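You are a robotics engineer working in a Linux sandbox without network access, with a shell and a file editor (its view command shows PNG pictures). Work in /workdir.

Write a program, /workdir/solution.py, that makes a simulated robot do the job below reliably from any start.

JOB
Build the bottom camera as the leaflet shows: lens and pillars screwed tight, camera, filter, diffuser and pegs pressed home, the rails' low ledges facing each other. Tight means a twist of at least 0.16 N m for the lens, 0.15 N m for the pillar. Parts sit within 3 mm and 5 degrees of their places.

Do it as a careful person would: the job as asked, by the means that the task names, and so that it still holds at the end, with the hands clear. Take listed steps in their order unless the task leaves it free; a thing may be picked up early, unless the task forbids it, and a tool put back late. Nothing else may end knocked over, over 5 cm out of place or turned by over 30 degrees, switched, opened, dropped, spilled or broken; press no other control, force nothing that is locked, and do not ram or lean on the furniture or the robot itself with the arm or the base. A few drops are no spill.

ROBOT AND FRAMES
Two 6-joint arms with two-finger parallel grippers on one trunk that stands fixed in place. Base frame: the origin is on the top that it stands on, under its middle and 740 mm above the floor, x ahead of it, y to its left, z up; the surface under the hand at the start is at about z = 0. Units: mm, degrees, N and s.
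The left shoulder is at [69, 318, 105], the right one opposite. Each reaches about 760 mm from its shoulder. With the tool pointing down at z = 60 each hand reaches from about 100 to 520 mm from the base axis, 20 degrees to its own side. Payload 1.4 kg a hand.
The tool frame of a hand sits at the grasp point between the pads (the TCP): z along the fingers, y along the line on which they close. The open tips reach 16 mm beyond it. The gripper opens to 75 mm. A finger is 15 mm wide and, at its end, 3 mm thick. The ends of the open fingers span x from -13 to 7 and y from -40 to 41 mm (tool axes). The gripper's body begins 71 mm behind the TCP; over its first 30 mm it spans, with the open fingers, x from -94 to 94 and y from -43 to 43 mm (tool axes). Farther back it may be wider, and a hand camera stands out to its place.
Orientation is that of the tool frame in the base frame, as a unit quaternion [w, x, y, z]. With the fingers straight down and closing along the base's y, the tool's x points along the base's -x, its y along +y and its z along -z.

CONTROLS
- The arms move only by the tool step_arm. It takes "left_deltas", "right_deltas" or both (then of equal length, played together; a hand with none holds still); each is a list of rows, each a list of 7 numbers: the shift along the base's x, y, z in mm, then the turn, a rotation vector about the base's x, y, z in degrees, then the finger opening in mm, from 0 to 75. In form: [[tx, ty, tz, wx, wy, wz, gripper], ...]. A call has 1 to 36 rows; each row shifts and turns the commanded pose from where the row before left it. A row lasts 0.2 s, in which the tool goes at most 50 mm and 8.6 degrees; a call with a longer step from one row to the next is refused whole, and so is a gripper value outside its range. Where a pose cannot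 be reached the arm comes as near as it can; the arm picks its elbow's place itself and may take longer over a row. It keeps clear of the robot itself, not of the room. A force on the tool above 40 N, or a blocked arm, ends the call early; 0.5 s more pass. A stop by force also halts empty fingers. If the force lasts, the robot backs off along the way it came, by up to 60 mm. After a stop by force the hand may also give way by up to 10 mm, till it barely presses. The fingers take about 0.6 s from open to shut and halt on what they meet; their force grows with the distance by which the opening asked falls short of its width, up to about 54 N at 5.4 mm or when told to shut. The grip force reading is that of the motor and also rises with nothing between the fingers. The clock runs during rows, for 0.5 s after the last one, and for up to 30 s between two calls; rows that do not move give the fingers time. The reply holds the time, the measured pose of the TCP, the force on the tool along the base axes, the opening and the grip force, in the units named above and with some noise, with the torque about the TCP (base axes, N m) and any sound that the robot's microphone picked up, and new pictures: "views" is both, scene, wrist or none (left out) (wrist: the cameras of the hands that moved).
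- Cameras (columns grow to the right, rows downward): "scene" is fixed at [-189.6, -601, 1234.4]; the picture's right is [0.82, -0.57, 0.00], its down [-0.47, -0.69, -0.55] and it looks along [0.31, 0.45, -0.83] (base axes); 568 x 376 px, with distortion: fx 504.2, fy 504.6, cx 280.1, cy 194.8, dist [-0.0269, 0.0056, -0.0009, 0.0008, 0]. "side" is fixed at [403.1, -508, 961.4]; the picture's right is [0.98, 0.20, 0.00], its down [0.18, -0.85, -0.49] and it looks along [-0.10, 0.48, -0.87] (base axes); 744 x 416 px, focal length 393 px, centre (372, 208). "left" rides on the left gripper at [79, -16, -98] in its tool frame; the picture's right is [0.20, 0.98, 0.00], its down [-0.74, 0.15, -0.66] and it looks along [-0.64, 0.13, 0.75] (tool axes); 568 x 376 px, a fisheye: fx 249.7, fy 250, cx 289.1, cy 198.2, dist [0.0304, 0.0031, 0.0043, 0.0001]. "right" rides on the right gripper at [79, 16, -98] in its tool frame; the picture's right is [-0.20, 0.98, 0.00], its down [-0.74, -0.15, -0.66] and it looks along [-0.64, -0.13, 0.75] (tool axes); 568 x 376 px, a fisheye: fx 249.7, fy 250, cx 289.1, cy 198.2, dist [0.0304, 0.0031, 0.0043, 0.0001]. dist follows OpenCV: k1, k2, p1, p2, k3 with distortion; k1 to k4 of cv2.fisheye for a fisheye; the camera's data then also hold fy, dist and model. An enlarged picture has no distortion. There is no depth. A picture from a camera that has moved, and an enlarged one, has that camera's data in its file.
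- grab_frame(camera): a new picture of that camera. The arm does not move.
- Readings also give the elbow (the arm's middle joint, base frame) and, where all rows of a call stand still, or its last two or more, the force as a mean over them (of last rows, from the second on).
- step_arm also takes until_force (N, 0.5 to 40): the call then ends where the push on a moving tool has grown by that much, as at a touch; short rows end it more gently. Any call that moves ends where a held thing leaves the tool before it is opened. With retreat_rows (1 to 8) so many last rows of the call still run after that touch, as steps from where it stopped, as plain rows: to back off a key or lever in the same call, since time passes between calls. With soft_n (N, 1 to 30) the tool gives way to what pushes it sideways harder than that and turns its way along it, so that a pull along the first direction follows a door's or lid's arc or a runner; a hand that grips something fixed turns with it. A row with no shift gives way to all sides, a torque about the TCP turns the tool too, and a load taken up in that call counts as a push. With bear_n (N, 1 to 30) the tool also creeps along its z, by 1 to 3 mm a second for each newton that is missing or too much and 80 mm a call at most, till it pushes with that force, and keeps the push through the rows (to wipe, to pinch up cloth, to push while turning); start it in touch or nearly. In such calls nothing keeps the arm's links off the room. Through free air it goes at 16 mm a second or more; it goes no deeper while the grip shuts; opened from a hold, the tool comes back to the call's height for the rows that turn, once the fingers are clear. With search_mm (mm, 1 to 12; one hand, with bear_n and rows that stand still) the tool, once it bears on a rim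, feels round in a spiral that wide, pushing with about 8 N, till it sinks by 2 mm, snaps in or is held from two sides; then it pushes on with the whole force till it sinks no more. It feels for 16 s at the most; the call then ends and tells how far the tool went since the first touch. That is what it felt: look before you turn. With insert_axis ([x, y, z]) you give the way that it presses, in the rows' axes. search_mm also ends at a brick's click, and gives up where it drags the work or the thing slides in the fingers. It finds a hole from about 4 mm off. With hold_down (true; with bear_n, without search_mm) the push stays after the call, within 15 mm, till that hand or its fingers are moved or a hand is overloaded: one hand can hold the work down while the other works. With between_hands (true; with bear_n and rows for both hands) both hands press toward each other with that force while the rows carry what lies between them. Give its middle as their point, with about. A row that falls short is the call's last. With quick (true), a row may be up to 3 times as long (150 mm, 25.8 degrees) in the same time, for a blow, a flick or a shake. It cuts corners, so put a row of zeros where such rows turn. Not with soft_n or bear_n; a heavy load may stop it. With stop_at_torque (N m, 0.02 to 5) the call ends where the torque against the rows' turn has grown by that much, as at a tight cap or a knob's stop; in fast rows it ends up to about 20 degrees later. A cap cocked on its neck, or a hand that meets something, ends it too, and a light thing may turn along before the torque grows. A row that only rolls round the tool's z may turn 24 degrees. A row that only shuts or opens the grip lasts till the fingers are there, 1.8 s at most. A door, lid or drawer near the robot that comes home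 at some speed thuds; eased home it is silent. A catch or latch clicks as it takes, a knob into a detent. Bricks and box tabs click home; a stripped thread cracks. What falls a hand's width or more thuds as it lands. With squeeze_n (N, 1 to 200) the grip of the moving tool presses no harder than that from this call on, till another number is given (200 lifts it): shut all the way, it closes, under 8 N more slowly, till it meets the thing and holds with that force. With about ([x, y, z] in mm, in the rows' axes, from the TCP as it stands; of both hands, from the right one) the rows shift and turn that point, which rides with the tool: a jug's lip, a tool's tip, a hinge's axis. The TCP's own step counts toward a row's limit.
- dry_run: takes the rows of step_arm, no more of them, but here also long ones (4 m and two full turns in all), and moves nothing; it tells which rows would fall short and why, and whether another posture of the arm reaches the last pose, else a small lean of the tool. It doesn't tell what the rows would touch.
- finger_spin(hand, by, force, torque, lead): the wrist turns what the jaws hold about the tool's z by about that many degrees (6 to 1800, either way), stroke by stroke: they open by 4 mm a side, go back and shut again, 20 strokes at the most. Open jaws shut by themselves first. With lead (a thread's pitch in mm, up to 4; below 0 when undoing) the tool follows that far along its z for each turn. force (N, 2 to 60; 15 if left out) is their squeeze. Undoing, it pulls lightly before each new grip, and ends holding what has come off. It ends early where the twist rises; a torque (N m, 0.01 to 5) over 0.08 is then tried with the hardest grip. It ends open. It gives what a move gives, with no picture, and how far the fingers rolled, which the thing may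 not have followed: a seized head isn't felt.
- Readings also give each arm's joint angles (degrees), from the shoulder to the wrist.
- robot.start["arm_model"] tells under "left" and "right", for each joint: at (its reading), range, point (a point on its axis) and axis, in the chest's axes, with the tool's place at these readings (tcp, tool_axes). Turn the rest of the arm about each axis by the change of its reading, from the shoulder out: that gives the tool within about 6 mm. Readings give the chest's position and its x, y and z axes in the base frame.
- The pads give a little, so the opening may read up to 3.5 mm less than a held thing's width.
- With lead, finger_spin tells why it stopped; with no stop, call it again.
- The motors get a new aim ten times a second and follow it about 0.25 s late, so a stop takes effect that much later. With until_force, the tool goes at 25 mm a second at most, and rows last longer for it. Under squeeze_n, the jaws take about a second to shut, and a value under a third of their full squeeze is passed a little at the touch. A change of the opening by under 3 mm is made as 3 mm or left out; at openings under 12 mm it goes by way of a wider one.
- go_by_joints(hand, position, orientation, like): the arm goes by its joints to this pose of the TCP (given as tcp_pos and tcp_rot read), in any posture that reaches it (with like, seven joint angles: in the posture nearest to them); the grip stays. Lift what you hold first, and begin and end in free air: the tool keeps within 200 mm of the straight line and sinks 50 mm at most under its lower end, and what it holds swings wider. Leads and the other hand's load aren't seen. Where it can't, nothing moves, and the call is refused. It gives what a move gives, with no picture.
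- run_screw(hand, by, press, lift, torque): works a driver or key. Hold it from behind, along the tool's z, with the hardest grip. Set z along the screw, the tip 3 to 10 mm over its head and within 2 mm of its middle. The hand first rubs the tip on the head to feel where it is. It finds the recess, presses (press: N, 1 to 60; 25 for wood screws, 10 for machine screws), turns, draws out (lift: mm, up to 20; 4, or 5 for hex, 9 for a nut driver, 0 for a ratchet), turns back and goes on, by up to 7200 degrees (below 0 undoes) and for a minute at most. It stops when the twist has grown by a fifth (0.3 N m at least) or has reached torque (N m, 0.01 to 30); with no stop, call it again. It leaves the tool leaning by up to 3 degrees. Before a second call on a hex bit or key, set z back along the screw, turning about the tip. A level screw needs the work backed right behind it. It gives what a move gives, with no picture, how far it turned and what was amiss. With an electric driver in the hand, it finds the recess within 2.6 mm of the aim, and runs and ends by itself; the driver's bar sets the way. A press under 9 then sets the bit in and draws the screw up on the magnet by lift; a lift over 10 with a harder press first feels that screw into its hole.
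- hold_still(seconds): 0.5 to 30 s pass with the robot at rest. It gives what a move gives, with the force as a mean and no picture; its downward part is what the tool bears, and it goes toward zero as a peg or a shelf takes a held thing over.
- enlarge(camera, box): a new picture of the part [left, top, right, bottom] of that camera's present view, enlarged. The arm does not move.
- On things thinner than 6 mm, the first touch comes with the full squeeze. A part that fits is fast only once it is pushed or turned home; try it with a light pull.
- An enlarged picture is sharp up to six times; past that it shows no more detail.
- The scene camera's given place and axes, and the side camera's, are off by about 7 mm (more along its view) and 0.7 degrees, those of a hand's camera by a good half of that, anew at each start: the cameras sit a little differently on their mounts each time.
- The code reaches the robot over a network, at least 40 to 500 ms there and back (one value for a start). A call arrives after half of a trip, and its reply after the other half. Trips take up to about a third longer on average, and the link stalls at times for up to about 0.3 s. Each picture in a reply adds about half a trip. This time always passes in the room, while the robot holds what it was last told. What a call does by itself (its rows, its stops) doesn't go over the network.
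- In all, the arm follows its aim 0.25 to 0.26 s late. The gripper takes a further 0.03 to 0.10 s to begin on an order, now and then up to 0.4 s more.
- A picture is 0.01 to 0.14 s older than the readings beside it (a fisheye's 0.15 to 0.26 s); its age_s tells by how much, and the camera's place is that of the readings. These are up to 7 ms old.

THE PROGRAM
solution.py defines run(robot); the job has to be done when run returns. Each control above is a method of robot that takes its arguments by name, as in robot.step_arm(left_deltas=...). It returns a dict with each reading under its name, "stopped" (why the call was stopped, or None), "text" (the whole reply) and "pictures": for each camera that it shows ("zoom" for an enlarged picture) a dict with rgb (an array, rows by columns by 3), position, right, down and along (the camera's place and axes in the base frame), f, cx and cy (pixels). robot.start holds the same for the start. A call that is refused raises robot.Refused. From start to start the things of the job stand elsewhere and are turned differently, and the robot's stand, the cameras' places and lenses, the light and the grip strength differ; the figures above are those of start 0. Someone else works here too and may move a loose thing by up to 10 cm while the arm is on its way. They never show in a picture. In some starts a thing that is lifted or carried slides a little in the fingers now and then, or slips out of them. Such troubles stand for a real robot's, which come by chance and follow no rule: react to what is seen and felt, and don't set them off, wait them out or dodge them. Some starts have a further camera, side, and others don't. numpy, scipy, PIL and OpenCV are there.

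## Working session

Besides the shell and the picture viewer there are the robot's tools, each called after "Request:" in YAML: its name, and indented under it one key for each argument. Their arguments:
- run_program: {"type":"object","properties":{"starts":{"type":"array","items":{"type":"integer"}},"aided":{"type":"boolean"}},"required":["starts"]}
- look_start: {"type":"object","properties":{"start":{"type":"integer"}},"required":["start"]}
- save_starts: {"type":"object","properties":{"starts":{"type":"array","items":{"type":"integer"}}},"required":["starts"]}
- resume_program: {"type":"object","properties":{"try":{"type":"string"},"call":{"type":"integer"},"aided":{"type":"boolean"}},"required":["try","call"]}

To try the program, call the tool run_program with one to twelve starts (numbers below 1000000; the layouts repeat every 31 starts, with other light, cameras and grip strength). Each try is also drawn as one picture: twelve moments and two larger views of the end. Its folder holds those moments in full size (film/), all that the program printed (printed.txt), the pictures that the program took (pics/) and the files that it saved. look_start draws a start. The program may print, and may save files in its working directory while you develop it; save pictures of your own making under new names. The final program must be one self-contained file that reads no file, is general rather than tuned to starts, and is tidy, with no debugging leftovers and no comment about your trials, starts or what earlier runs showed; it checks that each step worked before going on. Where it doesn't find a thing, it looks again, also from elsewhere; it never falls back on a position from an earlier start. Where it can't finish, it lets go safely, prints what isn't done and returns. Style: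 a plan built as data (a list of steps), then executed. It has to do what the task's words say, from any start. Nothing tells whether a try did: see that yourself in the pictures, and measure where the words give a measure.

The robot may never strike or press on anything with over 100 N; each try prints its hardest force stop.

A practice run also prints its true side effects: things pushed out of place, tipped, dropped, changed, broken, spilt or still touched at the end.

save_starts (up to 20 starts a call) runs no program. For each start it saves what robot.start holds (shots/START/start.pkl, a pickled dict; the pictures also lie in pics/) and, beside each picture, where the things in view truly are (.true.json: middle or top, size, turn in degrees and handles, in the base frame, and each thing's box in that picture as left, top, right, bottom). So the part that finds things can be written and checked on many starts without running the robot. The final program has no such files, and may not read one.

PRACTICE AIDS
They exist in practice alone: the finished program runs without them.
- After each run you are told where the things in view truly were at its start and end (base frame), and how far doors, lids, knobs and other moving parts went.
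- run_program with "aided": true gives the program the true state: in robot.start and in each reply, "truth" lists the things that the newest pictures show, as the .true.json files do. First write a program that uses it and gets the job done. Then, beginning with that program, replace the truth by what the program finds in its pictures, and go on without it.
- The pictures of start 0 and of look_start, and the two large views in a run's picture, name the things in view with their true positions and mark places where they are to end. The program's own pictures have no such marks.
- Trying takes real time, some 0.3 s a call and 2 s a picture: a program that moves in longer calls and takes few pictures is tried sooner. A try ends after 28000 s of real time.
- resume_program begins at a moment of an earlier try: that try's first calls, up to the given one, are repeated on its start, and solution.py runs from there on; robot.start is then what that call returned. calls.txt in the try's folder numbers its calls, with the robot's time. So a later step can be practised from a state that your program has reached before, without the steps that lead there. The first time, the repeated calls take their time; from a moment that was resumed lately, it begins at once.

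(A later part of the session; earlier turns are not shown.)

```bash
cd /workdir/dev; cat src/1_geo* src/2_shape*; cat dbg.py; cat ../solution.py
```

```text
"""Builds the bottom camera with two arms, guided by the cameras on their hands.

One Kalman filter holds the errors of both arms and the pose of every part; it is fed by fitting
the edges of part models to pictures. A planner picks hand, grasp and path, and sets a part down
on the way where it has to be turned or passed to the other hand. PLAN lists the steps.
Units are mm, degrees, N and s; poses are 4x4 matrices in the robot's base frame.
"""
import itertools
import re
from contextlib import contextmanager, suppress
from dataclasses import dataclass, replace

import cv2
import numpy as np
from numpy.linalg import inv, norm
from scipy.spatial.transform import Rotation

EX, EY, EZ = np.eye(3)
CORNERS = [(1, 1), (1, -1), (-1, -1), (-1, 1)]
RANDOM = np.random.default_rng(0)


class Trouble(Exception):
    """An action did not have the effect that it should have had."""


# ---------------------------------------------------------------- rigid motions

def pose(shift=(0, 0, 0), turn=(0, 0, 0)):
    """Pose(s) from a shift and a rotation vector."""
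    shift, turn = np.broadcast_arrays(np.asarray(shift, float), np.asarray(turn, float))
    T = np.zeros(shift.shape[:-1] + (4, 4))
    R = Rotation.from_rotvec(turn.reshape(-1, 3).copy(), degrees=True).as_matrix()
    T[..., :3, :3], T[..., :3, 3], T[..., 3, 3] = R.reshape(shift.shape + (3,)), shift, 1
    return T


def turned(axis, angle):
    return pose(turn=np.multiply.outer(angle, axis))


def about(point, axis, angle):
    return pose(point) @ turned(axis, angle) @ pose(np.negative(point))


def raised(T, height):
    return pose(np.multiply.outer(height, EZ)) @ T


def motion(d):
    return pose(d[..., :3], d[..., 3:])


def twist(T):
    """The inverse of motion()."""
    return np.r_[T[:3, 3], Rotation.from_matrix(T[:3, :3]).as_rotvec(degrees=True)]


def difference(A, B):
    """Shift and turn, in the outer axes, that lead from B to A."""
    return np.r_[A[:3, 3] - B[:3, 3], twist(A @ inv(B))[3:]]


def nudged(T, d):
    """The inverse of difference()."""
    return pose(T[:3, 3] + d[..., :3], d[..., 3:]) @ pose(-T[:3, 3]) @ T


def apply(T, points):
    if T.ndim == 2:
        return points @ T[:3, :3].T + T[:3, 3]
    return points @ T[:, :3, :3].transpose(0, 2, 1) + T[:, None, :3, 3]


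def adjoint(T):
    """Maps a small motion of frame T to the same motion of the outer frame."""
    A = np.zeros((6, 6))
    A[:3, :3] = A[3:, 3:] = T[:3, :3]
    A[:3, 3:] = np.radians(np.cross(T[:3, 3], T[:3, :3].T).T)
    return A


def from_axes(origin, *axes):
    T = pose(origin)
    T[:3, :3] = Rotation.from_matrix(np.transpose(axes)).as_matrix()
    return T


def lean(T):
    """Angle between a pose's z axis and the outer z axis."""
    return np.degrees(np.arccos(np.clip(T[..., 2, 2], -1, 1)))


def unit(v):
    return v / (norm(v, axis=-1, keepdims=True) + 1e-12)


# ---------------------------------------------------------------- shapes

class Shape:
    """Solids, for clearance and for what hides what, and edges, for fitting to pictures.

    An edge sample holds a point, its direction, the normals and widths of the two faces that
    meet there, its rounding, and whether it also shows when it is not part of the outline."""

    def __init__(self):
        self.solids, self.samples, self.cones = [], np.zeros((0, 16)), []

    def edge(self, points, along, a, b, rounding=0, widths=(99, 99), crease=True):
        columns = [np.broadcast_to(v, (len(points), len(np.atleast_2d(v)[0])))
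                   for v in (points, along, a, b, (rounding, *widths, crease))]
        self.samples = np.vstack([self.samples, np.hstack(columns)])

    def line(self, start, end, a, b, spacing=5, **options):
        span = np.subtract(end, start)
        count = int(np.clip(norm(span) / spacing, 3, 24))
        points = start + np.outer((np.arange(count) + 0.5) / count * 0.92 + 0.04, span)
        self.edge(points, unit(span), a, b, **options)

    def rim(self, centre, radius, a, b, rounding=0, **options):
        """A circular edge; the normals a and b are given as (outward, upward)."""
        count = int(np.clip(2 * radius, 12, 56))
        out = turned(EZ, (np.arange(count) + 0.5) * 360 / count)[:, :3, 0]
        a, b = out * a[0] + EZ * a[1], out * b[0] + EZ * b[1]
        points = centre + radius * out - rounding * (a + b)
        self.edge(points, np.cross(EZ, out), a, b, rounding, **options)

    def solid(self, low, high, is_round=False, bore=0):
        centre, half = np.add(high, low) / 2, np.subtract(high, low) / 2
        self.solids.append((centre, half, is_round, bore))
        return self

    def box(self, low, high, rounding=0, crease=True):
        self.solid(np.add(low, 0.3 * rounding), np.subtract(high, 0.3 * rounding))
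        centre, half, axes = np.add(high, low) / 2, np.subtract(high, low) / 2, np.eye(3)
        for i, (a, b) in itertools.product(range(3), CORNERS):
            j, k = (i + 1) % 3, (i + 2) % 3
            middle = centre + (a * axes[j] + b * axes[k]) * (half - rounding)
            reach = axes[i] * (half - rounding)
            self.line(middle - reach, middle + reach, a * axes[j], b * axes[k], rounding=rounding,
                      widths=(2 * half[k], 2 * half[j]), crease=crease)

    def cylinder(self, radius, z0, z1, at=(0, 0), top_radius=None, bore=0, ends=(-1, 1), **options):
        """A cylinder, cone or tube along z; ends tells which of its rims can be seen."""
        radii = {-1: radius, 1: top_radius or radius}
        rounding = options.get("rounding", 0)
        half = min(radii.values()) - 0.3 * rounding
        self.solid((*np.subtract(at, half), z0), (*np.add(at, half), z1 - 0.3 * rounding), True, bore)
        for end in ends:
            centre, widths = (*at, z1 if end > 0 else z0), (z1 - z0, radii[end] - bore)
            self.rim(centre, radii[end], (1, 0), (0, end), widths=widths, **options)
            if bore:
                self.rim(centre, bore, (-1, 0), (0, end), widths=widths)
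        self.cones.append((at, radius, radii[1], z0 + rounding, z1 - rounding))

    def bounds(self):
        """Centre and radius of a ball that holds the shape."""
        ends = np.array([c + s * half for c, half, _, _ in self.solids for s in (-1, 1)])
        return (ends.max(0) + ends.min(0)) / 2, norm(np.ptp(ends, axis=0)) / 2

    def corners(self):
        signs = np.array(list(itertools.product((-1, 1), repeat=3)))
        return np.vstack([centre + signs * half for centre, half, _, _ in self.solids])

    def edges(self, eye, focal):
        """Points and directions of the edges that show from eye."""
        points, along, a, b = (self.samples[:, i:i + 3] for i in (0, 3, 6, 9))
        rounding, width_a, width_b, crease = self.samples[:, 12:].T
        sight, distance = unit(eye - points), norm(eye - points, axis=1)
        face_a, face_b = (a * sight).sum(1), (b * sight).sum(1)
        outline = face_a * face_b < 0
        across = unit(np.cross(sight, along))
        across *= np.sign((across * (a + b)).sum(1))[:, None]
        points = points + rounding[:, None] * np.where(outline[:, None], across, unit(a + b))
        distinct = np.minimum(face_a * width_a, face_b * width_b) * focal / distance > 3
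        shown = outline | (distinct & (crease > 0))
        points, along = [points[shown]], [along[shown]]
        for at, r0, r1, z0, z1 in self.cones:
            offset, slope = eye[:2] - at, (r1 - r0) / (z1 - z0)
            cosine = (r0 + (eye[2] - z0) * slope) / norm(offset)
            count = int(np.clip((z1 - z0) / 2.5, 2, 24))
            rise = (z1 - z0) * ((np.arange(count) + 0.5) / count * 0.9 + 0.05)
            for side in (-1, 1) if abs(cosine) < 1 else ():
                angle = np.arctan2(offset[1], offset[0]) + side * np.arccos(cosine)
                out = np.array([np.cos(angle), np.sin(angle), 0])
                points.append((*at, z0) + r0 * out + np.outer(rise, EZ + slope * out))
                along.append(np.tile(EZ + slope * out, (count, 1)))
        points, along = np.vstack(points), np.vstack(along)
        shown = ~self.hides(eye, points)
        return points[shown], along[shown]

    def hides(self, eye, points, margin=-0.15):
        """Which points lie behind the shape, grown by margin, as seen from eye."""
        rays = points - eye + 1e-9
        hidden = np.zeros(len(points), bool)
        for centre, half, is_round, bore in self.solids:
            start = eye - centre
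            low, high = (-half - margin - start) / rays, (half + margin - start) / rays
            enter = np.minimum(low, high).max(1).clip(0)
            leave = np.maximum(low, high).min(1).clip(None, 1)
            if is_round:
                square = (rays[:, :2] ** 2).sum(1)
                nearest = -rays[:, :2] @ start[:2] / square
                miss = start[:2] @ start[:2] / square - nearest ** 2
                outer, inner = (np.sqrt((r * r / square - miss).clip(0))
                                for r in (half[0] + margin, max(bore - margin, 0)))
                enter, leave = np.maximum(enter, nearest - outer), np.minimum(leave, nearest + outer)
                leave[(enter > nearest - inner) & (leave < nearest + inner)] = -1
            hidden |= enter < leave
        return hidden

    def centroid(self):
        return np.average([solid[0] for solid in self.solids], 0, [solid[1].prod() for solid in self.solids])

    def scatter(self):
        """Random points within the shape."""
        points = []
        for centre, half, is_round, bore in self.solids:
            inner = RANDOM.uniform(-1, 1, (int(half.prod() / 8) + 1, 3)) * np.maximum(half - 1.5, 0.1)
            radius = norm(inner[:, :2], axis=1)
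            points.append(centre + (inner[(radius < half[0] - 1.5) & (radius > bore)] if is_round else inner))
        return RANDOM.permutation(np.vstack(points))[:1000]

    def balls(self):
        """Rows of centre and radius that roughly fill the shape."""
        rows = []
        for centre, half, is_round, _ in self.solids:
            radius = min(half.min(), 13)
            steps = [np.linspace(radius - h, h - radius, int((h - radius) / 6 + 1.9)) for h in half]
            grid = np.array(list(itertools.product(*steps)))
            if is_round:
                grid = grid[norm(grid[:, :2], axis=1) <= half[0] - radius + 3]
            rows.append(np.c_[centre + grid, np.full(len(grid), radius)])
        return np.vstack(rows)


class Fingers(Shape):
    """The gripper at one opening, in the tool frame."""

    # A finger's cross-sections: z, least x, greatest x, thickness.
    SECTIONS = np.array([(-71, -92, 14, 25), (-54, -88, 11, 25), (-40, -55, 10, 18),
                         (-15, -29, 8, 8), (0, -18, 7, 5), (14, -5, 7, 3)], float)
    OUTER = np.array([(6.24, 3.0, 13.3), (6.41, 7.56, -13.13), (6.51, 23.65, -51.94)])
    INNER = np.array([(6.8, -0.08, 13.95), (-4.61, -0.04, 14.29), (-17.49, 0, 0.35)])
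    # Balls round the gripper's body and the wrist.
    BODY = np.array([(x, y, -84, 17) for x in (-80, -54, -28, -2) for y in (-30, 0, 30)]
                    + [(-44, 0, z, 38) for z in (-115, -140, -166)] + [(25, 0, -125, 15)], float)

    def __init__(self, opening):
        super().__init__()
        self.opening = opening
        self.solid((-20, -opening / 2 - 20, -50), (10, opening / 2 + 20, 14))

    def edges(self, eye, focal):
        points, along = [], []
        for side in (-1, 1):
            inner_shows = side * eye[1] < self.opening / 2 - 3
            for corners in (self.OUTER, self.INNER)[:1 + inner_shows]:
                corners = (corners + EY * self.opening / 2) * (1, side, 1)
                for start, end in zip(corners, corners[1:]):
                    points.append(start + np.outer(np.linspace(0.08, 0.85, 14), end - start))
                    along.append(np.tile(unit(end - start), (14, 1)))
        return np.vstack(points), np.vstack(along)

    def hides(self, eye, points, margin=0.7):
        z = np.arange(-70, 14.1, 3)
        least, greatest, thickness = (np.interp(z, *self.SECTIONS[:, [0, i]].T) for i in (1, 2, 3))
        rays = points - eye
        share = (z - eye[2]) / np.maximum(rays[:, 2:], 1e-3)
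        x, y = eye[0] + share * rays[:, :1], eye[1] + share * rays[:, 1:2]
        depth = np.abs(y) - self.opening / 2
        finger = (x > least - margin) & (x < greatest + margin) \
            & (depth > -margin) & (depth < thickness + margin)
        body = (z < -58) & (x < 10) & (np.abs(y) < 75)
        return ((finger | body) & (share < 1)).any(1)

    def balls(self):
        rows = []
        for z in (14, 7, 0, -8, -17, -28, -40, -54, -68):
            least, greatest, thickness = (np.interp(z, *self.SECTIONS[:, [0, i]].T) for i in (1, 2, 3))
            radius = thickness / 2
            for x in np.linspace(least + radius, greatest - radius, 3 if z > -10 else 4):
                rows.append((x, radius, z, radius))
        rows = np.array(rows + [(x, y, -56, 4) for x in (-93, 11) for y in (4, 26)]) + (0, self.opening / 2, 0, 0)
        return np.vstack([rows, rows * (1, -1, 1, 1)])


def base_shape():
    shape = Shape()
    shape.box((-88, -70, 0), (88, 70, 14), rounding=1.4, crease=False)
    for a, b in CORNERS:
        shape.cylinder(4, 14, 25.7, (72.2 * a, 54.2 * b), ends=(1,))
    inner, outer, top = 22.65, 28.25, 23.2
    for side in turned(EZ, [0, 90, 180, 270]):
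        out, across = side[:3, 0], side[:3, 1]
        ends = apply(side, np.array([(inner, -outer, 14), (outer, outer, top)]))
        shape.solid(ends.min(0), ends.max(0))
        for reach, normal in ((outer, out), (inner, -out)):
            for z, widths in ((14, (99, 99)), (top, (9, 5.6))):
                middle = out * reach + z * EZ
                shape.line(middle - across * reach, middle + across * reach, normal, EZ, widths=widths)
    return shape


def camera_shape():
    shape = Shape()
    shape.box((-22, -22, 0), (22, 22, 40), rounding=2, crease=False)
    shape.cylinder(17, 40, 45, bore=12.9, ends=(1,))
    shape.rim((0, 0, 40), 17, (1, 0), (0, 1))
    return shape


def lens_shape():
    shape = Shape()
    shape.cylinder(12, 0, 4, ends=(-1,))
    shape.cylinder(17, 4, 40)
    shape.cylinder(14.8, 40, 48, ends=(1,))
    for z in (20.8, 22.1):
        shape.rim((0, 0, z), 17, (1, 0), (1, 0))
    shape.rim((0, 0, 48), 12, (0, 1), (0, 1))
    return shape


def filter_shape():
    shape = Shape()
    shape.cylinder(19, 0, 12, rounding=1, crease=False)
    shape.rim((0, 0, 12), 15, (0, 1), (0, 1))
    return shape


def pillar_shape():
    shape = Shape()
    shape.cylinder(13, 0, 80, rounding=0.7)
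    shape.cylinder(3.6, 80, 90, ends=())
    shape.cylinder(3.6, 90, 93, top_radius=2.2, ends=(1,))
    return shape


def plate_shape():
    shape = Shape()
    shape.box((-84, -66, 0), (84, 66, 6))
    shape.cylinder(25, 6, 16, bore=21.3, ends=(1,))
    shape.rim((0, 0, 6), 25, (1, 0), (0, 1))
    for a, b in CORNERS:
        shape.rim((72 * a, 54 * b, 6), 4.6, (-1, 0), (0, 1))
< truncated lines 346-418 >
...half[0], bore - radius)
            else:
                side = np.maximum(x - half[0], y - half[1])
            gap = (np.maximum(side, z - half[2]) - radii).min(1)
            gaps[near[:, i]] = np.minimum(gaps[near[:, i]], gap)
        return gaps


import sys,os,time,pickle; sys.path.insert(0,'/workdir/dev'); sys.path.insert(0,'/workdir')
os.environ['OMP_NUM_THREADS']=os.environ['OPENBLAS_NUM_THREADS']='1'
import main
from main import *
cv2.setNumThreads(1)
np.set_printoptions(precision=2,suppress=True,linewidth=200)
KINDS={'camera base':BASE,'camera':CAMERA,'lens':LENS,'lens filter':FILTER,'pillar':PILLAR,'brass peg':PEG,'carrier plate':PLATE,'ring light':LIGHT,'diffuser ring':DIFFUSER,'board rail':RAIL}
def truepose(t):
    R=turned(EZ,t['yaw'])@turned(EY,90 if t['tilt']>45 else 0); return pose(np.array(t['centre'])-R[:3,2]*t['size'][2]/2)@R
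class Log:
    def __init__(s,robot):
        s.robot=robot; s.start=robot.start; s.Refused=robot.Refused; s.last=robot.start; s.n=0; s.truth=robot.start.get('truth'); s.f=open('log.txt','w'); s.g=open('texts.txt','w'); s.pic=0; s.t0=time.time(); s.wall=4200; s.troubles=99
    def p(s,*a):
        print('[%d %.0f]'%(s.n,s.last['t']),*a,file=s.f,flush=True)
        if isinstance(a[0],str) and a[0]=='TROUBLE':
            s.troubles-=1
            if s.troubles<=0: raise SystemExit
    def tr(s,p): return terr(None,s,p).split(' est')[0]
    def rel(s,p,goal,tag=''): s.p('   REL',tag,twist(inv(goal)@p.pose),s.tr(p))
    def __getattr__(s,n):
        def f(**k):
            if time.time()-s.t0>s.wall: s.p('WALL LIMIT'); raise SystemExit
            r=getattr(s.robot,n)(**k); s.n+=1
            if 'left_tcp_pos' in r: s.last=r
            if r.get('truth'): s.truth=r['truth']
            x=[l for l in r['text'].split('\n') if not re.match(r"stops so far|(left|right)(_(tcp|force|mean|wrist|grip|grasp|joint|elbow)| joints allow)|chest|t:|truth|picture",l) and l.strip()]
            if n in('enlarge','grab_frame'): x=[]
            print(s.n,n,{a:((len(b),np.sum(b,0)[:6].round(1).tolist()) if 'deltas' in a else b) for a,b in k.items() if a!='box'},x,*[(h[0],r[h+'_joint angles'],r[h+'_force'],r[h+'_wrist_torque'],r[h+'_grip_width']) for h in ('left','right') if h+'_force' in r and (h+'_deltas' in k or k.get('hand')==h)],file=s.g,flush=True)
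            if x: s.p('   TEXT',n,' | '.join(x)[:400])
            return r
        return f
def overlay(cell,arm,view,parts):
    im=np.ascontiguousarray((255*(view.rgb[:,:,::-1]/255)**.75).astype(np.uint8))
    for part in parts:
        T=inv(arm.camera_place.pose)@part.pose; P,_=part.shape.edges(inv(T)[:3,3],view.focal[0]); X=apply(T,P); X=X[view.shows(X)]
        if len(X) and not isinstance(part.shape,Fingers): X=X[~cell.hidden(arm,X,[part])]
        for u in view.pixels(X): cv2.circle(im,tuple((u*16).astype(int)),18,(0,0,255) if part.parent is not arm else (255,0,255),-1,cv2.LINE_AA,4)
    return im
def hook(R):
    os.makedirs('ov',exist_ok=True)
    obs,fit0=Cell.observe,View.fit
    def fit(s,*a,**k): R.fit=fit0(s,*a,**k); return R.fit
    def observe(s,arm,view,part,*a,**k):
        before=inv(arm.camera_place.pose)@part.pose; t0=time.process_time()
        r=obs(s,arm,view,part,*a,**k); f=R.fit
        if f: R.p('     obs',part.kind.name,'OK ' if r else 'BAD','q%.2f v%.1f s%.0f'%(f.quality,f.share,f.surprise),difference(arm.camera_place.pose@f.pose,arm.camera_place.pose@before),'%.2fs'%(time.process_time()-t0))
        view.__dict__.setdefault('seen',[]).append(part)
        cv2.imwrite('ov/%04d.jpg'%R.n,overlay(s,arm,view,view.seen),[1,85])
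        return r
    Cell.observe=observe; View.fit=fit
def terr(cell,R,part):
    T=[t for t in R.truth or [] if KINDS.get(t['name']) is part.kind]
    if not T: return 'no truth'
    c=apply(part.pose,EZ*T[0]['size'][2]/2); t=min(T,key=lambda t:norm(c-t['centre']))
    I=lambda v:np.array(v,int).tolist()
    return f"{part.kind.name} {I(t['centre'])} yaw {I(t['yaw'])} tilt {t['tilt']} z {I(t['foot_top_z'])} est {c.round(1)} lean {lean(part.pose):.1f}"
def save(cell,R,name):
    for o in [cell]+cell.arms: o.robot=None
    pickle.dump((cell,R.n),open(f'{name}.pkl','wb'))
    for o in [cell]+cell.arms: o.robot=R
    R.p('CHECKPOINT',name)
def load(R,path):
    cell,R.n=pickle.load(open('/workdir/runs/'+path,'rb'))
    for o in [cell]+cell.arms: o.robot=R
    K={k.name:k for k in [*KINDS.values(),HOLDER]}
    for p in cell.parts: p.kind=K[p.kind.name]
    cell.__dict__.setdefault('loose',0)
    for a in cell.arms: a.cell=cell; a.__dict__.setdefault('shunned',np.zeros((0,6)))
    return cell
def part(cell,kind,k=0): return [p for p in cell.parts if p.kind.name==kind][k]
def resync(cell,R,p):
    T=[t for t in R.truth if KINDS.get(t['name']) is p.kind]
    t=min(T,key=lambda t:norm(p.middle-t['centre'])); p.reset(truepose(t),resting(1,1))
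def rel(cell,R,p,goal):
    R.p('   REL',p.kind.name,twist(inv(goal)@p.pose),'|',terr(cell,R,p).split(' est')[0])
def st(R,a,tag=''):
    R.p('   ST',tag,'pos',a.pose[:3,3],'aim-read',difference(a.aim,a.read_pose()),'F',a.reading('force'),'T',a.reading('wrist_torque'),'w',a.reading('grip_width'),a.reading('grasp_force'))
def bring(cell,R,p,goal):
    t=time.process_time(); legs=route(cell,p,goal()); R.p('ROUTE',[(a.side,n,twist(T).round()) for a,n,T in legs],round(route.cost,1),round(time.process_time()-t,1))
    for a,n,T in legs[:-1]:
        pick(cell,a,p,n); R.p(terr(cell,R,p), twist(p.value@p.kind.grasps[n].tool))
        set_down(cell,a,n,T); R.p(terr(cell,R,p))
    a,n,_=legs[-1]
    pick(cell,a,p,n); R.p(terr(cell,R,p), twist(p.value@p.kind.grasps[n].tool))
    turn=easiest_turn(cell,a,p,n,goal()); return a,n,turn,lambda h: raised(goal()@turn,h)@inv(p.value)
def report(cell,R):
    import lay; cwd=os.getcwd(); s=int(cwd.split('start')[-1])%31; os.chdir('/workdir'); T=lay.things(s); os.chdir(cwd)
    R.p('BENCH',twist(cell.bench.pose),'leaflet',cell.bench.leaflet is not None and twist(inv(cell.bench.pose)@cell.bench.leaflet)); o=[]
    for p in cell.parts:
        C=[t for t in T if KINDS.get(t['name']) is p.kind]
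        if not C: o.append(f'{p.kind.name} {p.middle.round()}'); continue
        c=apply(p.pose,EZ*C[0]['size'][2]/2); t=min(C,key=lambda t:norm(c-t['centre'])); yaw=np.degrees(np.arctan2(p.pose[1,0],p.pose[0,0]))
        o.append(f"{p.kind.name} {norm(c-t['centre']):.0f}"+(f" y{(yaw-t['yaw']+90)%360-90:.0f}" if p.kind is RAIL else ''))
    R.p('STOCK','; '.join(o))
def go(robot,resume=None,steps=None,stop=99,wall=4200,troubles=6):
    R=Log(robot); R.wall=wall; R.troubles=troubles; hook(R); t0=time.process_time(); sv0,co0=main.survey,main.carry_out
    if resume:
        cell=load(R,resume+'.pkl'); mounted=[cell.parts[i] for i in cell.mounted]
        for a in cell.arms: a.grasp=None
        main.Cell=lambda robot: cell; main.survey=lambda *a: None
    else:
        def survey(cell,stock):
            try: sv0(cell,stock)
            finally: report(cell,R)
            cell.mounted=[]; save(cell,R,'c0')
        main.survey=survey; mounted=[]
    def carry_out(cell,step,done):
        i=len(done)
        if i<len(mounted): done[mounted[i]]=step; return
        if i>=stop: raise SystemExit
        co0(cell,step,done); cell.mounted=[cell.parts.index(q) for q in done]; save(cell,R,'c%d'%(i+1))
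    main.carry_out=carry_out
    try: main.run(R)
    except SystemExit: pass
    except Exception: import traceback; R.p('CRASH',traceback.format_exc()); print('CRASH')
    R.p('FINISHED cpu',round(time.process_time()-t0))
def goal_of(cell,kind,k=0):
    step=[s for s in PLAN if s.kind is kind][k%sum(s.kind is kind for s in PLAN)]
    return (part(cell,'base').pose if step.on is BASE else goal_of(cell,step.on)[0])@step.place,step
def drops(robot,kinds,wall=1500,resume=None):
    R=Log(robot); R.wall=wall; hook(R); rng=np.random.default_rng(int(os.getcwd().split('start')[-1]))
    try:
        if resume: cell=load(R,resume+'.pkl')
        else:
            cell=Cell(R)
            try: survey(cell,STOCK)
            finally: report(cell,R)
            cell.mounted=[]; save(cell,R,'c0')
        count={}
        for kind in kinds:
            k=count[kind]=count.get(kind,-1)+1; P=[p for p in cell.parts if p.kind is kind]; p=P[k%len(P)]; goal,step=goal_of(cell,kind,k)
            for attempt in range(3):
              try:
                if attempt: recover(cell); locate(cell,p)
                a,g,T=route(cell,p,goal,step.leeway)[0]; pick(cell,a,p,g)
                T=T@easiest_turn(cell,a,p,g,T,step.leeway); way=cell.path(a,a.solve(raised(T,30)@inv(p.value)))
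                share=rng.choice([0,.25,.25,.5,1]); mid=a.angles+share*(way[0]-a.angles)
                if share: a.follow([mid],35,rest=0)
                R.p('DROP',kind.name,share,p.middle); a.set_grip(g.width+7); break
              except (Trouble,R.Refused) as e: R.p('TROUBLE0',e)
            for attempt in range(3):
              try:
                recover(cell)
                if not isinstance(p.parent,Arm): locate(cell,p)
                R.p('FOUND',terr(cell,R,p)); save(cell,R,'d%d'%R.n)
                a,g,T=route(cell,p,goal,step.leeway)[0]
                if a.held is not p: pick(cell,a,p,g)
                R.p('PICKED',terr(cell,R,p),'zdot %.2f'%p.pose[2,2])
                for T in stopovers(cell,p,cell.obstacles(a,[p],alone=True),60,also=[pose()]*(kind in (RAIL,PLATE))):
                    if np.isfinite(hold_costs(a,kind,[a.grasp],T,cell.obstacles(a,[p],alone=True)).min()): set_down(cell,a,T); break
                R.p('DONE',kind.name,a.held); break
              except (Trouble,R.Refused) as e:
                R.p('TROUBLE1',e,[(t['centre'],t['tilt']) for t in R.truth if KINDS.get(t['name']) is kind])
                if 'be found' in str(e): break
            for a in cell.arms:
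                if a.held: a.set_grip(75); cell.parts.remove(a.held); a.held=None
    except SystemExit: pass
    except Exception: import traceback; R.p('CRASH',traceback.format_exc()); print('CRASH')
    R.p('FINISHED')
def lay_at(cell,R,p,rest,G=None):
    best=(np.inf,); G=G or p.kind.grasps
    for a in cell.arms:
        ob=cell.obstacles(a,[p],alone=True)
        first=np.min([hold_costs(a,p.kind.turns,G,p.pose,ob,sk).min(1) for sk in (p.kind.skews if G[0].lay is None else STRAIGHT)],0)
        ok=np.flatnonzero(np.isfinite(first)); H=[G[i] for i in ok]
        for T in stopovers(cell,p,[rest],ob,200) if H else ():
            c=first[ok]+hold_costs(a,p.kind.turns,H,T,ob).min(1)
            if c.min()<best[0]: best=(c.min(),a,H[c.argmin()],T)
    if len(best)==1: raise Trouble('no lay')
    _,a,g,T=best; R.p('LAY',p.kind.name,round(best[0],1),a.side,twist(T).round()); pick(cell,a,p,g); set_down(cell,a,T)
def rolled(angle,h):
    T=turned(EX,angle); return raised(T,h-apply(T,RAIL.shape.corners())[:,2].min())
def truths(R,kind): return [(t['centre'],t['size'],t['yaw'],t['tilt'],t['foot_top_z']) for t in R.truth if KINDS.get(t['name']) is kind]
def odd(robot,jobs,wall=6000):
    R=Log(robot); R.wall=wall; hook(R)
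    def trying(f,p,n=3):
        for attempt in range(n):
            try:
                if attempt:
                    recover(cell)
                    if p.parent not in cell.arms: locate(cell,p)
                f(); return True
            except (Trouble,R.Refused) as e: R.p('TROUBLE1',e,truths(R,p.kind))
    try:
        cell=Cell(R)
        try: survey(cell,STOCK)
        finally: report(cell,R)
        cell.mounted=[]; save(cell,R,'c0')
        for kind,k,what in jobs:
            p=[q for q in cell.parts if q.kind is kind][k]; R.p('JOB',kind.name,what)
            def spoil():
                if p.parent in cell.arms: put_aside(cell,p.parent,p.kind.stands)
                if what in (65,-65): lay_at(cell,R,p,rolled(what,14)); p.lose()
                if what==180:
                    lay_at(cell,R,p,rolled(-65,14)); p.lose(); locate(cell,p); lay_at(cell,R,p,rolled(-148,2),[g for g in RAIL.spares if g.width==10]); p.lose()
                if what in ('tilt','flip'):
                    T=raised(LENS.falls[0],1) if what=='tilt' else LENS.rolls[1]
                    try: lay_at(cell,R,p,T)
                    except Trouble as e:
                        if 'no lay' not in str(e): raise
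                        lay_at(cell,R,p,LENS.rests[0]); locate(cell,p); lay_at(cell,R,p,T)
                    p.lose()
                if what=='lie': lay_at(cell,R,p,p.kind.rests[0])
            if what not in ('pin','low','nudge') and not trying(spoil,p): continue
            def right():
                if p.parent not in cell.arms:
                    locate(cell,p); R.p('FOUND',twist(p.pose),truths(R,kind))
                    if what=='nudge': nudge(cell,p); locate(cell,p); R.p('NUDGED',p.middle,truths(R,kind))
                    if what in ('lie','pin','low'):
                        _,a,g=best_hold(cell,p,[g for g in kind.spares if what=='lie' or g.width==(7 if what=='pin' else 26)])
                        if g: R.p('FORCED SPARE'); pick(cell,a,p,g)
                free_up(cell,p); R.p('FREED',twist(p.pose),truths(R,kind)); save(cell,R,'d%d'%R.n)
                if p.parent not in cell.arms:
                    goal,step=goal_of(cell,kind,k); a,g,T=route(cell,p,goal,step.leeway)[0]; pick(cell,a,p,g)
                R.p('PICKED',twist(p.pose),truths(R,kind)); put_aside(cell,p.parent,kind.stands); R.p('DONE',kind.name,what)
            trying(right,p,4)
            for a in cell.arms:
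                if a.held: a.set_grip(75); a.held.lose(); a.held=None
    except SystemExit: pass
    except Exception: import traceback; R.p('CRASH',traceback.format_exc()); print('CRASH')
    R.p('FINISHED')
def with_pop(after):
    co=main.carry_out
    def carry_out(cell,step,done):
        if len(done)==after:
            R=cell.robot; p=cell.the(LENS)
            try:
                _,a,g=best_hold(cell,p,[g for g in LENS.grasps if g.mounts]); approach(cell,a,p,g,easiest_turn(cell,a,p,g,p.pose)); shut(a,p,g); q=a.angles.copy()
                for f in (3,6,9,12):
                    a.follow([q],5,push=-f); R.p('PULL',f,cell.loose)
                    if cell.loose: break
                ease_open(a); draw_back(a)
            except Trouble as e: R.p('TROUBLE0',e); recover(cell)
        co(cell,step,done)
    main.carry_out=carry_out
import sys; sys.path.insert(0,'/workdir/dev')
from dbg import *
def run(robot):
    s=int(os.getcwd().split('start')[-1])
    if s==32: return odd(robot,[(RAIL,0,65),(LENS,0,'tilt'),(PEG,0,'lie'),(RAIL,1,180),(PILLAR,0,'pin'),(FILTER,0,'nudge'),(LENS,0,'flip'),(RAIL,0,-65),(PEG,1,'lie')],6300)
    if s==35: return odd(robot,[(RAIL,0,-65),(LENS,0,'flip'),(PILLAR,0,'low'),(PEG,0,'lie'),(RAIL,1,65),(LENS,0,'tilt'),(PILLAR,1,'nudge'),(RAIL,0,180),(PILLAR,2,'pin')],6300)
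    if s==41: with_pop(2)
    go(robot,wall=7200,troubles=10)
```

```bash
cd /workdir/runs; for s in 16 17 18 19 20 21 22 23 24 41; do echo == $s; grep -n "TROUBLE" 042_start$s/log.txt | cut -c1-160; tail -1 042_start$s/log.txt; done
```

```text
== 16
[1065 2491] FINISHED cpu 606
== 17
681:[237 568] TROUBLE the place is out of reach
708:[265 625] TROUBLE the place is out of reach
1367:[854 1914] TROUBLE the pillar doesn't sit in its place
2233:[1476 3272] TROUBLE the arm was stopped: stopped in row 9 (left hand): the force on the tool passed its limit at 40 N (the readings are from after the stop
2317:[1527 3371] TROUBLE the rail is not where it was
[1574 3470] FINISHED cpu 763
== 18
557:[121 366] TROUBLE the arm was stopped: stopped in row 22 (left hand): the held thing left the tool; the commanded pose is now the measured one
591:[163 445] TROUBLE the camera is not where it was
623:[202 536] TROUBLE the camera has slid in the fingers
632:[216 561] TROUBLE the camera can't be held there
678:[273 671] TROUBLE the camera has slid in the fingers
691:[291 706] TROUBLE the camera is not where it was
1169:[633 1483] TROUBLE the arm was stopped: stopped in row 6 (left hand): the held thing left the tool; the commanded pose is now the measured one
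1701:[1052 2506] TROUBLE the arm was stopped: stopped in row 8 (left hand): the force on the tool passed its limit at 40 N (the readings are from after the stop
2202:[1382 3218] TROUBLE the arm was stopped: stopped in row 6 (right hand): the held thing left the tool; the commanded pose is now the measured one
[1752 3949] FINISHED cpu 893
== 19
2155:[1254 3450] TROUBLE the arm was stopped: stopped in row 10 (right hand): the force on the tool passed its limit at 40 N (the readings are from after the st
2182:[1282 3512] TROUBLE the rail is not between the fingers
2205:[1307 3576] TROUBLE the arm was stopped: stopped in row 10 (right hand): the force on the tool passed its limit at 40 N (the readings are from after the st
[1450 3959] FINISHED cpu 807
== 20
606:[173 498] TROUBLE the arm was stopped: short by 5.0 mm and 1.0 degrees
[1136 2754] FINISHED cpu 714
== 21
659:[187 503] TROUBLE the place is out of reach
1120:[546 1333] TROUBLE the pillar is not where it was
[1273 2992] FINISHED cpu 708
== 22
1088:[586 1661] TROUBLE the pillar has slid in the fingers
[1257 3325] FINISHED cpu 664
== 23
881:[404 1103] TROUBLE the camera is not where it was
927:[445 1229] TROUBLE the arm was stopped: stopped in row 28 (left hand): the held thing left the tool; the commanded pose is now the measured one
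1139:[635 1726] TROUBLE the arm was stopped: stopped in row 5 (right hand): the held thing left the tool; the commanded pose is now the measured one
1166:[696 1882] TROUBLE the pillar is not where it was
1208:[766 2082] TROUBLE the pillar is not where it was
1267:[873 2347] TROUBLE the pillar is not where it was
1285:[895 2395] TROUBLE the place is out of reach
1355:[1013 2694] TROUBLE the place is out of reach
1388:[1073 2842] TROUBLE the pillar is not where it was
1416:[1105 2928] TROUBLE the pillar is not where it was
[1105 2928] FINISHED cpu 802
== 24
585:[130 453] TROUBLE a place is out of reach
593:[145 488] TROUBLE a place is out of reach
601:[160 522] TROUBLE a place is out of reach
641:[205 638] TROUBLE the arm was stopped: stopped in row 8 (left hand): the held thing left the tool; the commanded pose is now the measured one
1024:[521 1521] TROUBLE the arm was stopped: stopped in row 19 (left hand): the held thing left the tool; the commanded pose is now the measured one
1948:[1178 3239] TROUBLE the arm was stopped: stopped in row 14 (left hand): the held thing left the tool; the commanded pose is now the measured one
[1343 3651] FINISHED cpu 783
== 41
1084:[518 1376] TROUBLE the arm was stopped: stopped in row 6 (right hand): the held thing left the tool; the commanded pose is now the measured one
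1124:[572 1482] TROUBLE the arm was stopped: stopped in row 6 (left hand): the held thing left the tool; the commanded pose is now the measured one
1616:[993 2545] TROUBLE the diffuser is not where it was
2021:[1264 3086] TROUBLE the rail has slid in the fingers
[1305 3178] FINISHED cpu 749
```

```bash
cd /workdir/runs; grep -n "^\[14[67][0-9] " 042_start17/log.txt | grep -v "obs" | cut -c1-260 | head -30; grep -E "^14(7[0-8]) " 042_start17/texts.txt | cut -c1-420; echo; grep -E "^\[(12(4[5-9]|5[0-5])|130[0-8]) " 042_start19/log.txt | cut -c1-260; grep -E "^(125[0-5]|130[3-8]) " 042_start19/texts.txt | cut -c1-420
```

```text
2210:[1461 3239]    REL down [ 0.2   0.16  6.08 -0.19 -0.38  0.14] peg [178, 15, 131] yaw -175 tilt 1 z [97, 165]
2211:[1462 3243]    PUSH 10 [-1.8  0.4 10.3] [174.62  17.35 140.98] 1
2212:[1463 3245]    PUSH 16 [-1.4 -0.7  7.1] [174.25  18.55 141.21] 1
2213:[1464 3246]    PUSH 22 [ 0.2 -1.6 13. ] [174.29  18.7  140.06] 1
2214:[1465 3248]    TEXT step_arm heard: snap
2215:[1465 3248]    PUSH 27 [-0.2 -2.1 17.3] [173.78  19.32 135.69] 0
2216:[1466 3250]    EASED [-0.6 -3.1 11.1] [175.12  18.1  137.03] 0
2222:[1470 3256]    REL END [ 0.05 -0.15  0.08 -0.41 -0.26  0.  ] peg [179, 14, 125] yaw -175 tilt 1 z [91, 158]
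2223:[1470 3256] CHECKPOINT c14
2224:[1470 3256] STEP 14 rail cpu 703 MB 115
2225:[1470 3256] ROUTE rail [('left', 3, array([212., -36., 148.,  -0.,   0., -55.]))] 4.2
2228:[1473 3265]       miss [ 9.5   7.67 16.39 -0.38 -1.02  0.39] sag [0. 0. 0. 0. 0. 0.]
2230:[1475 3269]       miss [-0.07  0.21 -5.26  0.09  1.1  -0.49] sag [ 0.13  1.08 -0.96  0.7  -0.01 -0.26]
2231:[1475 3269]       miss [-0.2   7.   24.53  0.09  1.1  -0.49] sag [ 0.13  1.08 -0.96  0.7  -0.01 -0.26]
2232:[1476 3272]    TEXT step_arm stopped in row 9 (left hand): the force on the tool passed its limit at 40 N (the readings are from after the stop); the commanded pose is now the measured one
2233:[1476 3272] TROUBLE the arm was stopped: stopped in row 9 (left hand): the force on the tool passed its limit at 40 N (the readings are from after the stop); the commanded pose is now the measured one
1470 enlarge {'camera': 'left'} []
1471 step_arm {'left_deltas': (3, [0.0, 0.0, 0.0, -0.0, -0.0, -0.0]), 'squeeze_n': 200} [] ('l', [66.9, -2.3, 0.0, 96.0, 69.6, 91.5, 15.1], [-0.4, -0.7, -2.0], [-0.04, 0.05, 0.04], 26.6)
1472 step_arm {'left_deltas': (21, [348.0, 160.4, -115.4, -3.3, -7.2, -34.1])} [] ('l', [9.7, 41.2, 0.0, 61.3, 70.9, 68.0, -75.3], [-6.3, 0.6, -1.7], [0.03, 0.01, 0.06], 26.6)
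1473 enlarge {'camera': 'left'} []
1474 step_arm {'left_deltas': (8, [-11.0, -5.4, -9.4, 1.4, 0.5, 0.5])} [] ('l', [10.9, 41.6, 0.0, 65.2, 68.4, 68.1, -74.8], [6.4, -0.2, 0.5], [-0.06, 0.02, -0.04], 26.6)
1475 enlarge {'camera': 'left'} []
1476 step_arm {'left_deltas': (10, [0.2, -6.5, -25.1, -0.2, -0.8, 0.5])} ['stopped in row 9 (left hand): the force on the tool passed its limit at 40 N (the readings are from after the stop); the commanded pose is now the measured one'] ('l', [10.9, 42.7, 0.0, 69.1, 64.8, 66.6, -75.8], [-3.1, 0.1, -1.4], [0.07, -0.04, 0.01], 26.6)
1477 step_arm {'left_deltas': (1, [-4.5, 1.6, -3.3, 1.0, 0.1, 0.6])} [] ('l', [11.0, 42.7, 0.0, 69.0, 65.0, 66.7, -75.8], [4.5, 0.0, 3.4], [0.03, -0.04, 0.01], 26.6)
1478 step_arm {'left_deltas': (3, [0.0, 0.0, 0.0, 0.0, -0.0, -0.0]), 'squeeze_n': 200} [] ('l', [11.0, 42.7, 0.0, 69.1, 65.0, 66.7, -75.8], [5.5, -1.3, 3.8], [0.01, 0.0, 0.02], 26.6)

[1245 3418]      obs peg OK  q0.92 v0.7 s4 [ 1.3   2.09 -0.98  0.08 -0.18  0.03] 0.30s
[1245 3418]      obs plate OK  q0.78 v0.1 s4 [ 0.31  1.32  0.43 -0.15 -0.14  0.14] 0.66s
[1245 3418]      obs rail OK  q0.68 v0.2 s1 [-0.03 -0.56 -0.24 -0.11  0.   -0.05] 0.19s
[1245 3418]      obs pillar OK  q0.63 v0.5 s1 [-0.26 -0.09  0.23 -0.01  0.3  -0.02] 0.05s
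[1245 3418]    REL END [-0.5   0.4  -0.92  0.16 -0.03 60.  ] peg [338, 53, 125] yaw 164 tilt 1 z [91, 158]
[1245 3418] CHECKPOINT c14
[1245 3418] STEP 14 rail cpu 676 MB 121
[1245 3418] ROUTE rail [('right', 14, array([230., 242.,   0.,   0.,   0.,  41.])), ('left', 14, array([393.,  -8., 149.,   0.,   0., -90.]))] 15.9
[1249 3437]      obs rail OK  q0.71 v1.0 s2 [ 0.57 -0.66  0.66 -0.26 -0.14 -0.03] 0.58s
[1249 3437]       miss [-3.71  5.85 11.6   0.36  0.18  0.67] sag [0. 0. 0. 0. 0. 0.]
[1251 3441]      obs rail OK  q0.72 v1.0 s7 [-0.41 -0.97  0.78  0.07 -0.06  0.03] 0.77s
[1251 3441]       miss [ 0.24 -1.17 -7.83  0.06  0.82 -0.21] sag [ 0.17  0.63  0.13 -0.17  0.01 -0.08]
[1253 3445]      obs rail OK  q0.68 v1.0 s1 [ 0.07 -0.06  0.24 -0.17 -0.02  0.07] 0.94s
[1253 3445]       miss [-0.17 -0.58  0.08  0.01  0.05  0.14] sag [ 0.16  0.59  0.23 -0.21  0.08 -0.01]
[1253 3445]       miss [-11.36   3.95  26.91   0.01   0.05   0.14] sag [ 0.16  0.59  0.23 -0.21  0.08 -0.01]
[1254 3450]    TEXT step_arm stopped in row 10 (right hand): the force on the tool passed its limit at 40 N (the readings are from after the stop); the commanded pose is now the measured one
[1254 3450] TROUBLE the arm was stopped: stopped in row 10 (right hand): the force on the tool passed its limit at 40 N (the readings are from after the stop); the commanded pose is now the measured one
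[1302 3563]      obs rail OK  q0.71 v1.0 s3 [-0.02 -1.13  0.98 -0.14 -0.36 -0.26] 0.42s
[1302 3563]       miss [-6.79  3.4  11.13  0.31  0.44  0.35] sag [0. 0. 0. 0. 0. 0.]
[1304 3567]      obs rail OK  q0.71 v1.0 s2 [-0.32  0.25  0.6   0.22 -0.29  0.03] 0.73s
[1304 3567]       miss [-1.44 -1.67 -7.79 -0.22  1.07 -0.15] sag [ 0.07  0.58  0.18  0.03  0.22 -0.  ]
[1306 3571]      obs rail OK  q0.70 v1.0 s1 [-0.03  0.22  0.42 -0.15 -0.12  0.06] 0.71s
[1306 3571]       miss [ 0.08 -2.6  -1.86  0.21  0.65  0.12] sag [ 0.24  0.79 -0.05  0.33  0.1   0.08]
[1306 3571]       miss [-11.     2.1   25.     0.21   0.65   0.12] sag [ 0.24  0.79 -0.05  0.33  0.1   0.08]
[1307 3576]    TEXT step_arm stopped in row 10 (right hand): the force on the tool passed its limit at 40 N (the readings are from after the stop); the commanded pose is now the measured one
[1307 3576] TROUBLE the arm was stopped: stopped in row 10 (right hand): the force on the tool passed its limit at 40 N (the readings are from after the stop); the commanded pose is now the measured one
1250 step_arm {'right_deltas': (7, [-1.3, -7.2, -7.6, 0.2, 0.3, 0.8])} [] ('r', [2.5, 35.0, 0.0, 83.0, 30.0, 106.2, 24.9], [6.9, 1.0, -0.6], [-0.01, 0.05, -0.06], 27.0)
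1251 enlarge {'camera': 'right'} []
1252 step_arm {'right_deltas': (7, [0.1, 0.7, 6.5, 0.0, -0.6, 0.3])} [] ('r', [2.6, 33.8, 0.0, 83.4, 29.9, 106.2, 24.6], [5.3, 1.8, 0.4], [0.0, 0.04, -0.11], 27.0)
1253 enlarge {'camera': 'right'} []
1254 step_arm {'right_deltas': (10, [12.0, -4.2, -26.3, 0.0, -0.0, -0.0])} ['stopped in row 10 (right hand): the force on the tool passed its limit at 40 N (the readings are from after the stop); the commanded pose is now the measured one'] ('r', [2.6, 38.8, 0.0, 81.3, 28.9, 107.4, 24.6], [-5.3, -0.3, -1.4], [0.04, -0.03, 0.06], 27.0)
1255 go_by_joints {'hand': 'left', 'position': [207.60000000000008, 561.8000000000001, 187.29999999999984], 'orientation': [0.2948825127233571, -0.4698128168812809, 0.8136758147688568, 0.1739307024198785]} [] ('l', [-60.5, -19.5, 0.0, 113.0, 46.7, 90.0, -0.5], [-1.2, -0.2, -0.8], [-0.01, -0.03, 0.02], 26.7)
1303 step_arm {'right_deltas': (7, [-1.4, -0.3, -7.1, 0.8, -0.1, 0.3])} [] ('r', [3.2, 35.8, 0.0, 81.7, 31.2, 107.2, 25.3], [6.6, 1.9, -0.6], [-0.03, 0.05, -0.07], 27.0)
1304 enlarge {'camera': 'right'} []
1305 step_arm {'right_deltas': (8, [1.3, 1.5, 6.3, 0.3, -0.9, 0.2])} [] ('r', [3.0, 35.3, 0.0, 81.1, 31.6, 106.6, 25.1], [5.8, 0.0, 1.6], [0.0, 0.03, -0.08], 27.0)
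1306 enlarge {'camera': 'right'} []
1307 step_arm {'right_deltas': (10, [11.8, -3.3, -25.3, -0.1, -0.3, 0.1])} ['stopped in row 10 (right hand): the force on the tool passed its limit at 40 N (the readings are from after the stop); the commanded pose is now the measured one'] ('r', [3.5, 39.6, 0.0, 80.1, 29.8, 107.9, 25.2], [-4.9, -1.0, -0.4], [0.03, -0.08, 0.08], 27.0)
1308 go_by_joints {'hand': 'left', 'position': [207.80000000000007, 561.8000000000001, 187.20000000000005], 'orientation': [0.2940204351303872, -0.4700326684057207, 0.8140565788984184, 0.17301202475359514]} [] ('l', [-60.5, -19.6, 0.0, 113.0, 46.7, 90.0, -0.5], [-0.9, -1.3, -0.3], [0.02, 0.02, -0.01], 26.7)
```

```bash
cd /workdir/dev; sed -n '/^def plate_shape/,$p' src/2_shape.py; cd ../runs; grep -h "ROUTE rail" 042_start*/log.txt | cut -c1-200
```

```text
def plate_shape():
    shape = Shape()
    shape.box((-84, -66, 0), (84, 66, 6))
    shape.cylinder(25, 6, 16, bore=21.3, ends=(1,))
    shape.rim((0, 0, 6), 25, (1, 0), (0, 1))
    for a, b in CORNERS:
        shape.rim((72 * a, 54 * b, 6), 4.6, (-1, 0), (0, 1))
        shape.rim((64 * a, 28 * b, 6), 4.4, (-1, 0), (0, 1))
    return shape


def light_shape():
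    shape = Shape()
    shape.cylinder(46, 0, 28, bore=26.2)
    return shape


def diffuser_shape():
    shape = Shape()
    shape.cylinder(25.5, 0, 6, bore=21.5, ends=(-1,))
    shape.cylinder(46, 6, 14.5, bore=21.5, ends=(-1,))
    shape.cylinder(46, 14.5, 16, top_radius=44.5, bore=21.5, ends=(1,), crease=False)
    shape.rim((0, 0, 14.5), 46, (1, 0), (0.7, 0.7))
    return shape


def peg_shape(shape=None, place=(0, 0, 0)):
    shape, at, z = shape or Shape(), place[:2], place[2]
    shape.cylinder(2.6, z - 0.5, z + 1, at, top_radius=3.6, ends=(-1,))
    shape.cylinder(3.6, z + 1, z + 8, at, ends=())
    shape.cylinder(7, z + 8, z + 58.3, at, ends=(1,), rounding=0.6, crease=False)
    shape.rim((*at, z + 8), 7, (1, 0), (0, -1))
    shape.cylinder(3, z + 58.3, z + 64, at, ends=())
    shape.cylinder(3, z + 64, z + 67.4, at, top_radius=1.6, ends=(1,), crease=False)
    return shape


def rail_shape():
    shape = Shape()
    shape.box((-78, -7, 0), (78, 7, 10))
    shape.box((-56, -2.5, 10), (56, 7, 16))
    for x in (-64, 64):
        shape.rim((x, 0, 10), 3.4, (-1, 0), (0, 1))
    return shape


def holder_shape(pegs=()):
    shape = Shape()
    shape.box((-101, -22.3, 0), (101, 22.3, 13.5), crease=False)
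    for place in pegs:
        peg_shape(shape, place)
    return shape


class Obstacles:
    """The table and a set of posed shapes, asked for their distance from balls."""

    FAR = 30.0

    def __init__(self, posed_shapes, bench):
        self.solids, self.bench, boxes = [], bench, []
        for T, shape in posed_shapes:
            for centre, half, is_round, bore in shape.solids:
                frame = T @ pose(centre)
                self.solids.append((inv(frame).astype(np.float32), half, is_round, bore))
                boxes.append(frame[:3, 3] + np.outer((-1, 1), np.abs(frame[:3, :3]) @ half))
        self.low, self.high = np.array(boxes).transpose(1, 0, 2)

    def gaps(self, points, radii, floor=0):
        """For each row of balls, the least gap between them and anything."""
        gaps = np.minimum(self.FAR, (points[..., 2] - radii - floor).min(1))
        points, reach = points.astype(np.float32), radii.max() + self.FAR
        low, high = points.min(1)[:, None] - reach, points.max(1)[:, None] + reach
        near = ((self.low < high) & (self.high > low)).all(2)
        for i in np.flatnonzero(near.any(0)):
            to_local, half, is_round, bore = self.solids[i]
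            x, y, z = np.abs(apply(to_local, points[near[:, i]])).transpose(2, 0, 1)
            if is_round:
                radius = np.hypot(x, y)
                side = np.maximum(radius - half[0], bore - radius)
            else:
                side = np.maximum(x - half[0], y - half[1])
            gap = (np.maximum(side, z - half[2]) - radii).min(1)
            gaps[near[:, i]] = np.minimum(gaps[near[:, i]], gap)
        return gaps


[1012 2381] ROUTE rail [('right', 3, array([ 261., -142.,  149.,    0.,   -0.,   -9.]))] 8.0
[1037 2432] ROUTE rail [('right', 8, array([ 252., -197.,  149.,   -0.,   -0.,  171.]))] 10.6
[1470 3256] ROUTE rail [('left', 3, array([212., -36., 148.,  -0.,   0., -55.]))] 4.2
[1490 3290] ROUTE rail [('left', 14, array([212., -36., 148.,  -0.,   0., -55.]))] 6.4
[1521 3350] ROUTE rail [('right', 15, array([ 316.,  174.,    0.,   -0.,   -0., -156.])), ('left', 10, array([166., -68., 149.,   0.,   0., 125.]))] 15.0
[1544 3402] ROUTE rail [('right', 7, array([166., -68., 149.,   0.,   0., 125.]))] 14.3
[1646 3734] ROUTE rail [('right', 0, array([ 223., -487.,    0.,    0.,    0.,   62.])), ('right', 15, array([353.,  49., 149.,   0.,  -0., -89.]))] 12.7
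[1711 3862] ROUTE rail [('left', 8, array([297.,  48., 149.,  -0.,  -0.,  91.]))] 8.5
[1245 3418] ROUTE rail [('right', 14, array([230., 242.,   0.,   0.,   0.,  41.])), ('left', 14, array([393.,  -8., 149.,   0.,   0., -90.]))] 15.9
[1299 3544] ROUTE rail [('right', 14, array([281., 209.,   0.,   0.,   0.,  19.])), ('left', 14, array([392.,  -8., 149.,   0.,   0., -90.]))] 20.0
[1325 3623] ROUTE rail [('right', 5, array([243., 207.,   0.,   0.,   0.,  52.])), ('left', 5, array([392.,  -8., 149.,   0.,   0., -90.]))] 21.5
[1391 3791] ROUTE rail [('right', 15, array([ 287.,  229.,    0.,   -0.,   -0., -144.])), ('left', 12, array([337.,  -8., 149.,   0.,  -0.,  90.]))] 23.2
[1082 2644] ROUTE rail [('right', 7, array([ 315., -215.,  149.,    0.,    0.,  -95.]))] 8.7
[1105 2688] ROUTE rail [('right', 3, array([ 259., -211.,  149.,    0.,   -0.,   85.]))] 8.9
[1210 2860] ROUTE rail [('right', 3, array([286.,  -9., 150.,  -0.,   0.,  87.]))] 5.7
[1237 2918] ROUTE rail [('right', 15, array([342., -11., 150.,  -0.,  -0., -93.]))] 5.7
[1157 3080] ROUTE rail [('right', 10, array([ 271.,  -99.,  149.,    0.,   -0., -114.]))] 4.4
[1207 3196] ROUTE rail [('left', 14, array([464., -52.,   0.,   0.,   0., -48.])), ('right', 3, array([220., -76., 149.,  -0.,  -0.,  66.]))] 13.9
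[1287 3511] ROUTE rail [('left', 10, array([294., 114., 150.,  -0.,   0., 176.]))] 6.5
[1316 3576] ROUTE rail [('left', 1, array([298., 170., 150.,  -0.,  -0.,  -4.]))] 10.2
[1220 2986] ROUTE rail [('right', 7, array([ 346., -269.,  149.,   -0.,   -0.,  -87.]))] 8.8
[1248 3045] ROUTE rail [('right', 2, array([ 290., -273.,  149.,   -0.,    0.,   93.]))] 16.4
[1268 3096] ROUTE rail [('right', 48, array([296.,  68.,   0.,   0.,   0., 161.])), ('right', 7, array([ 290., -273.,  149.,   -0.,    0.,   93.]))] 20.3
```

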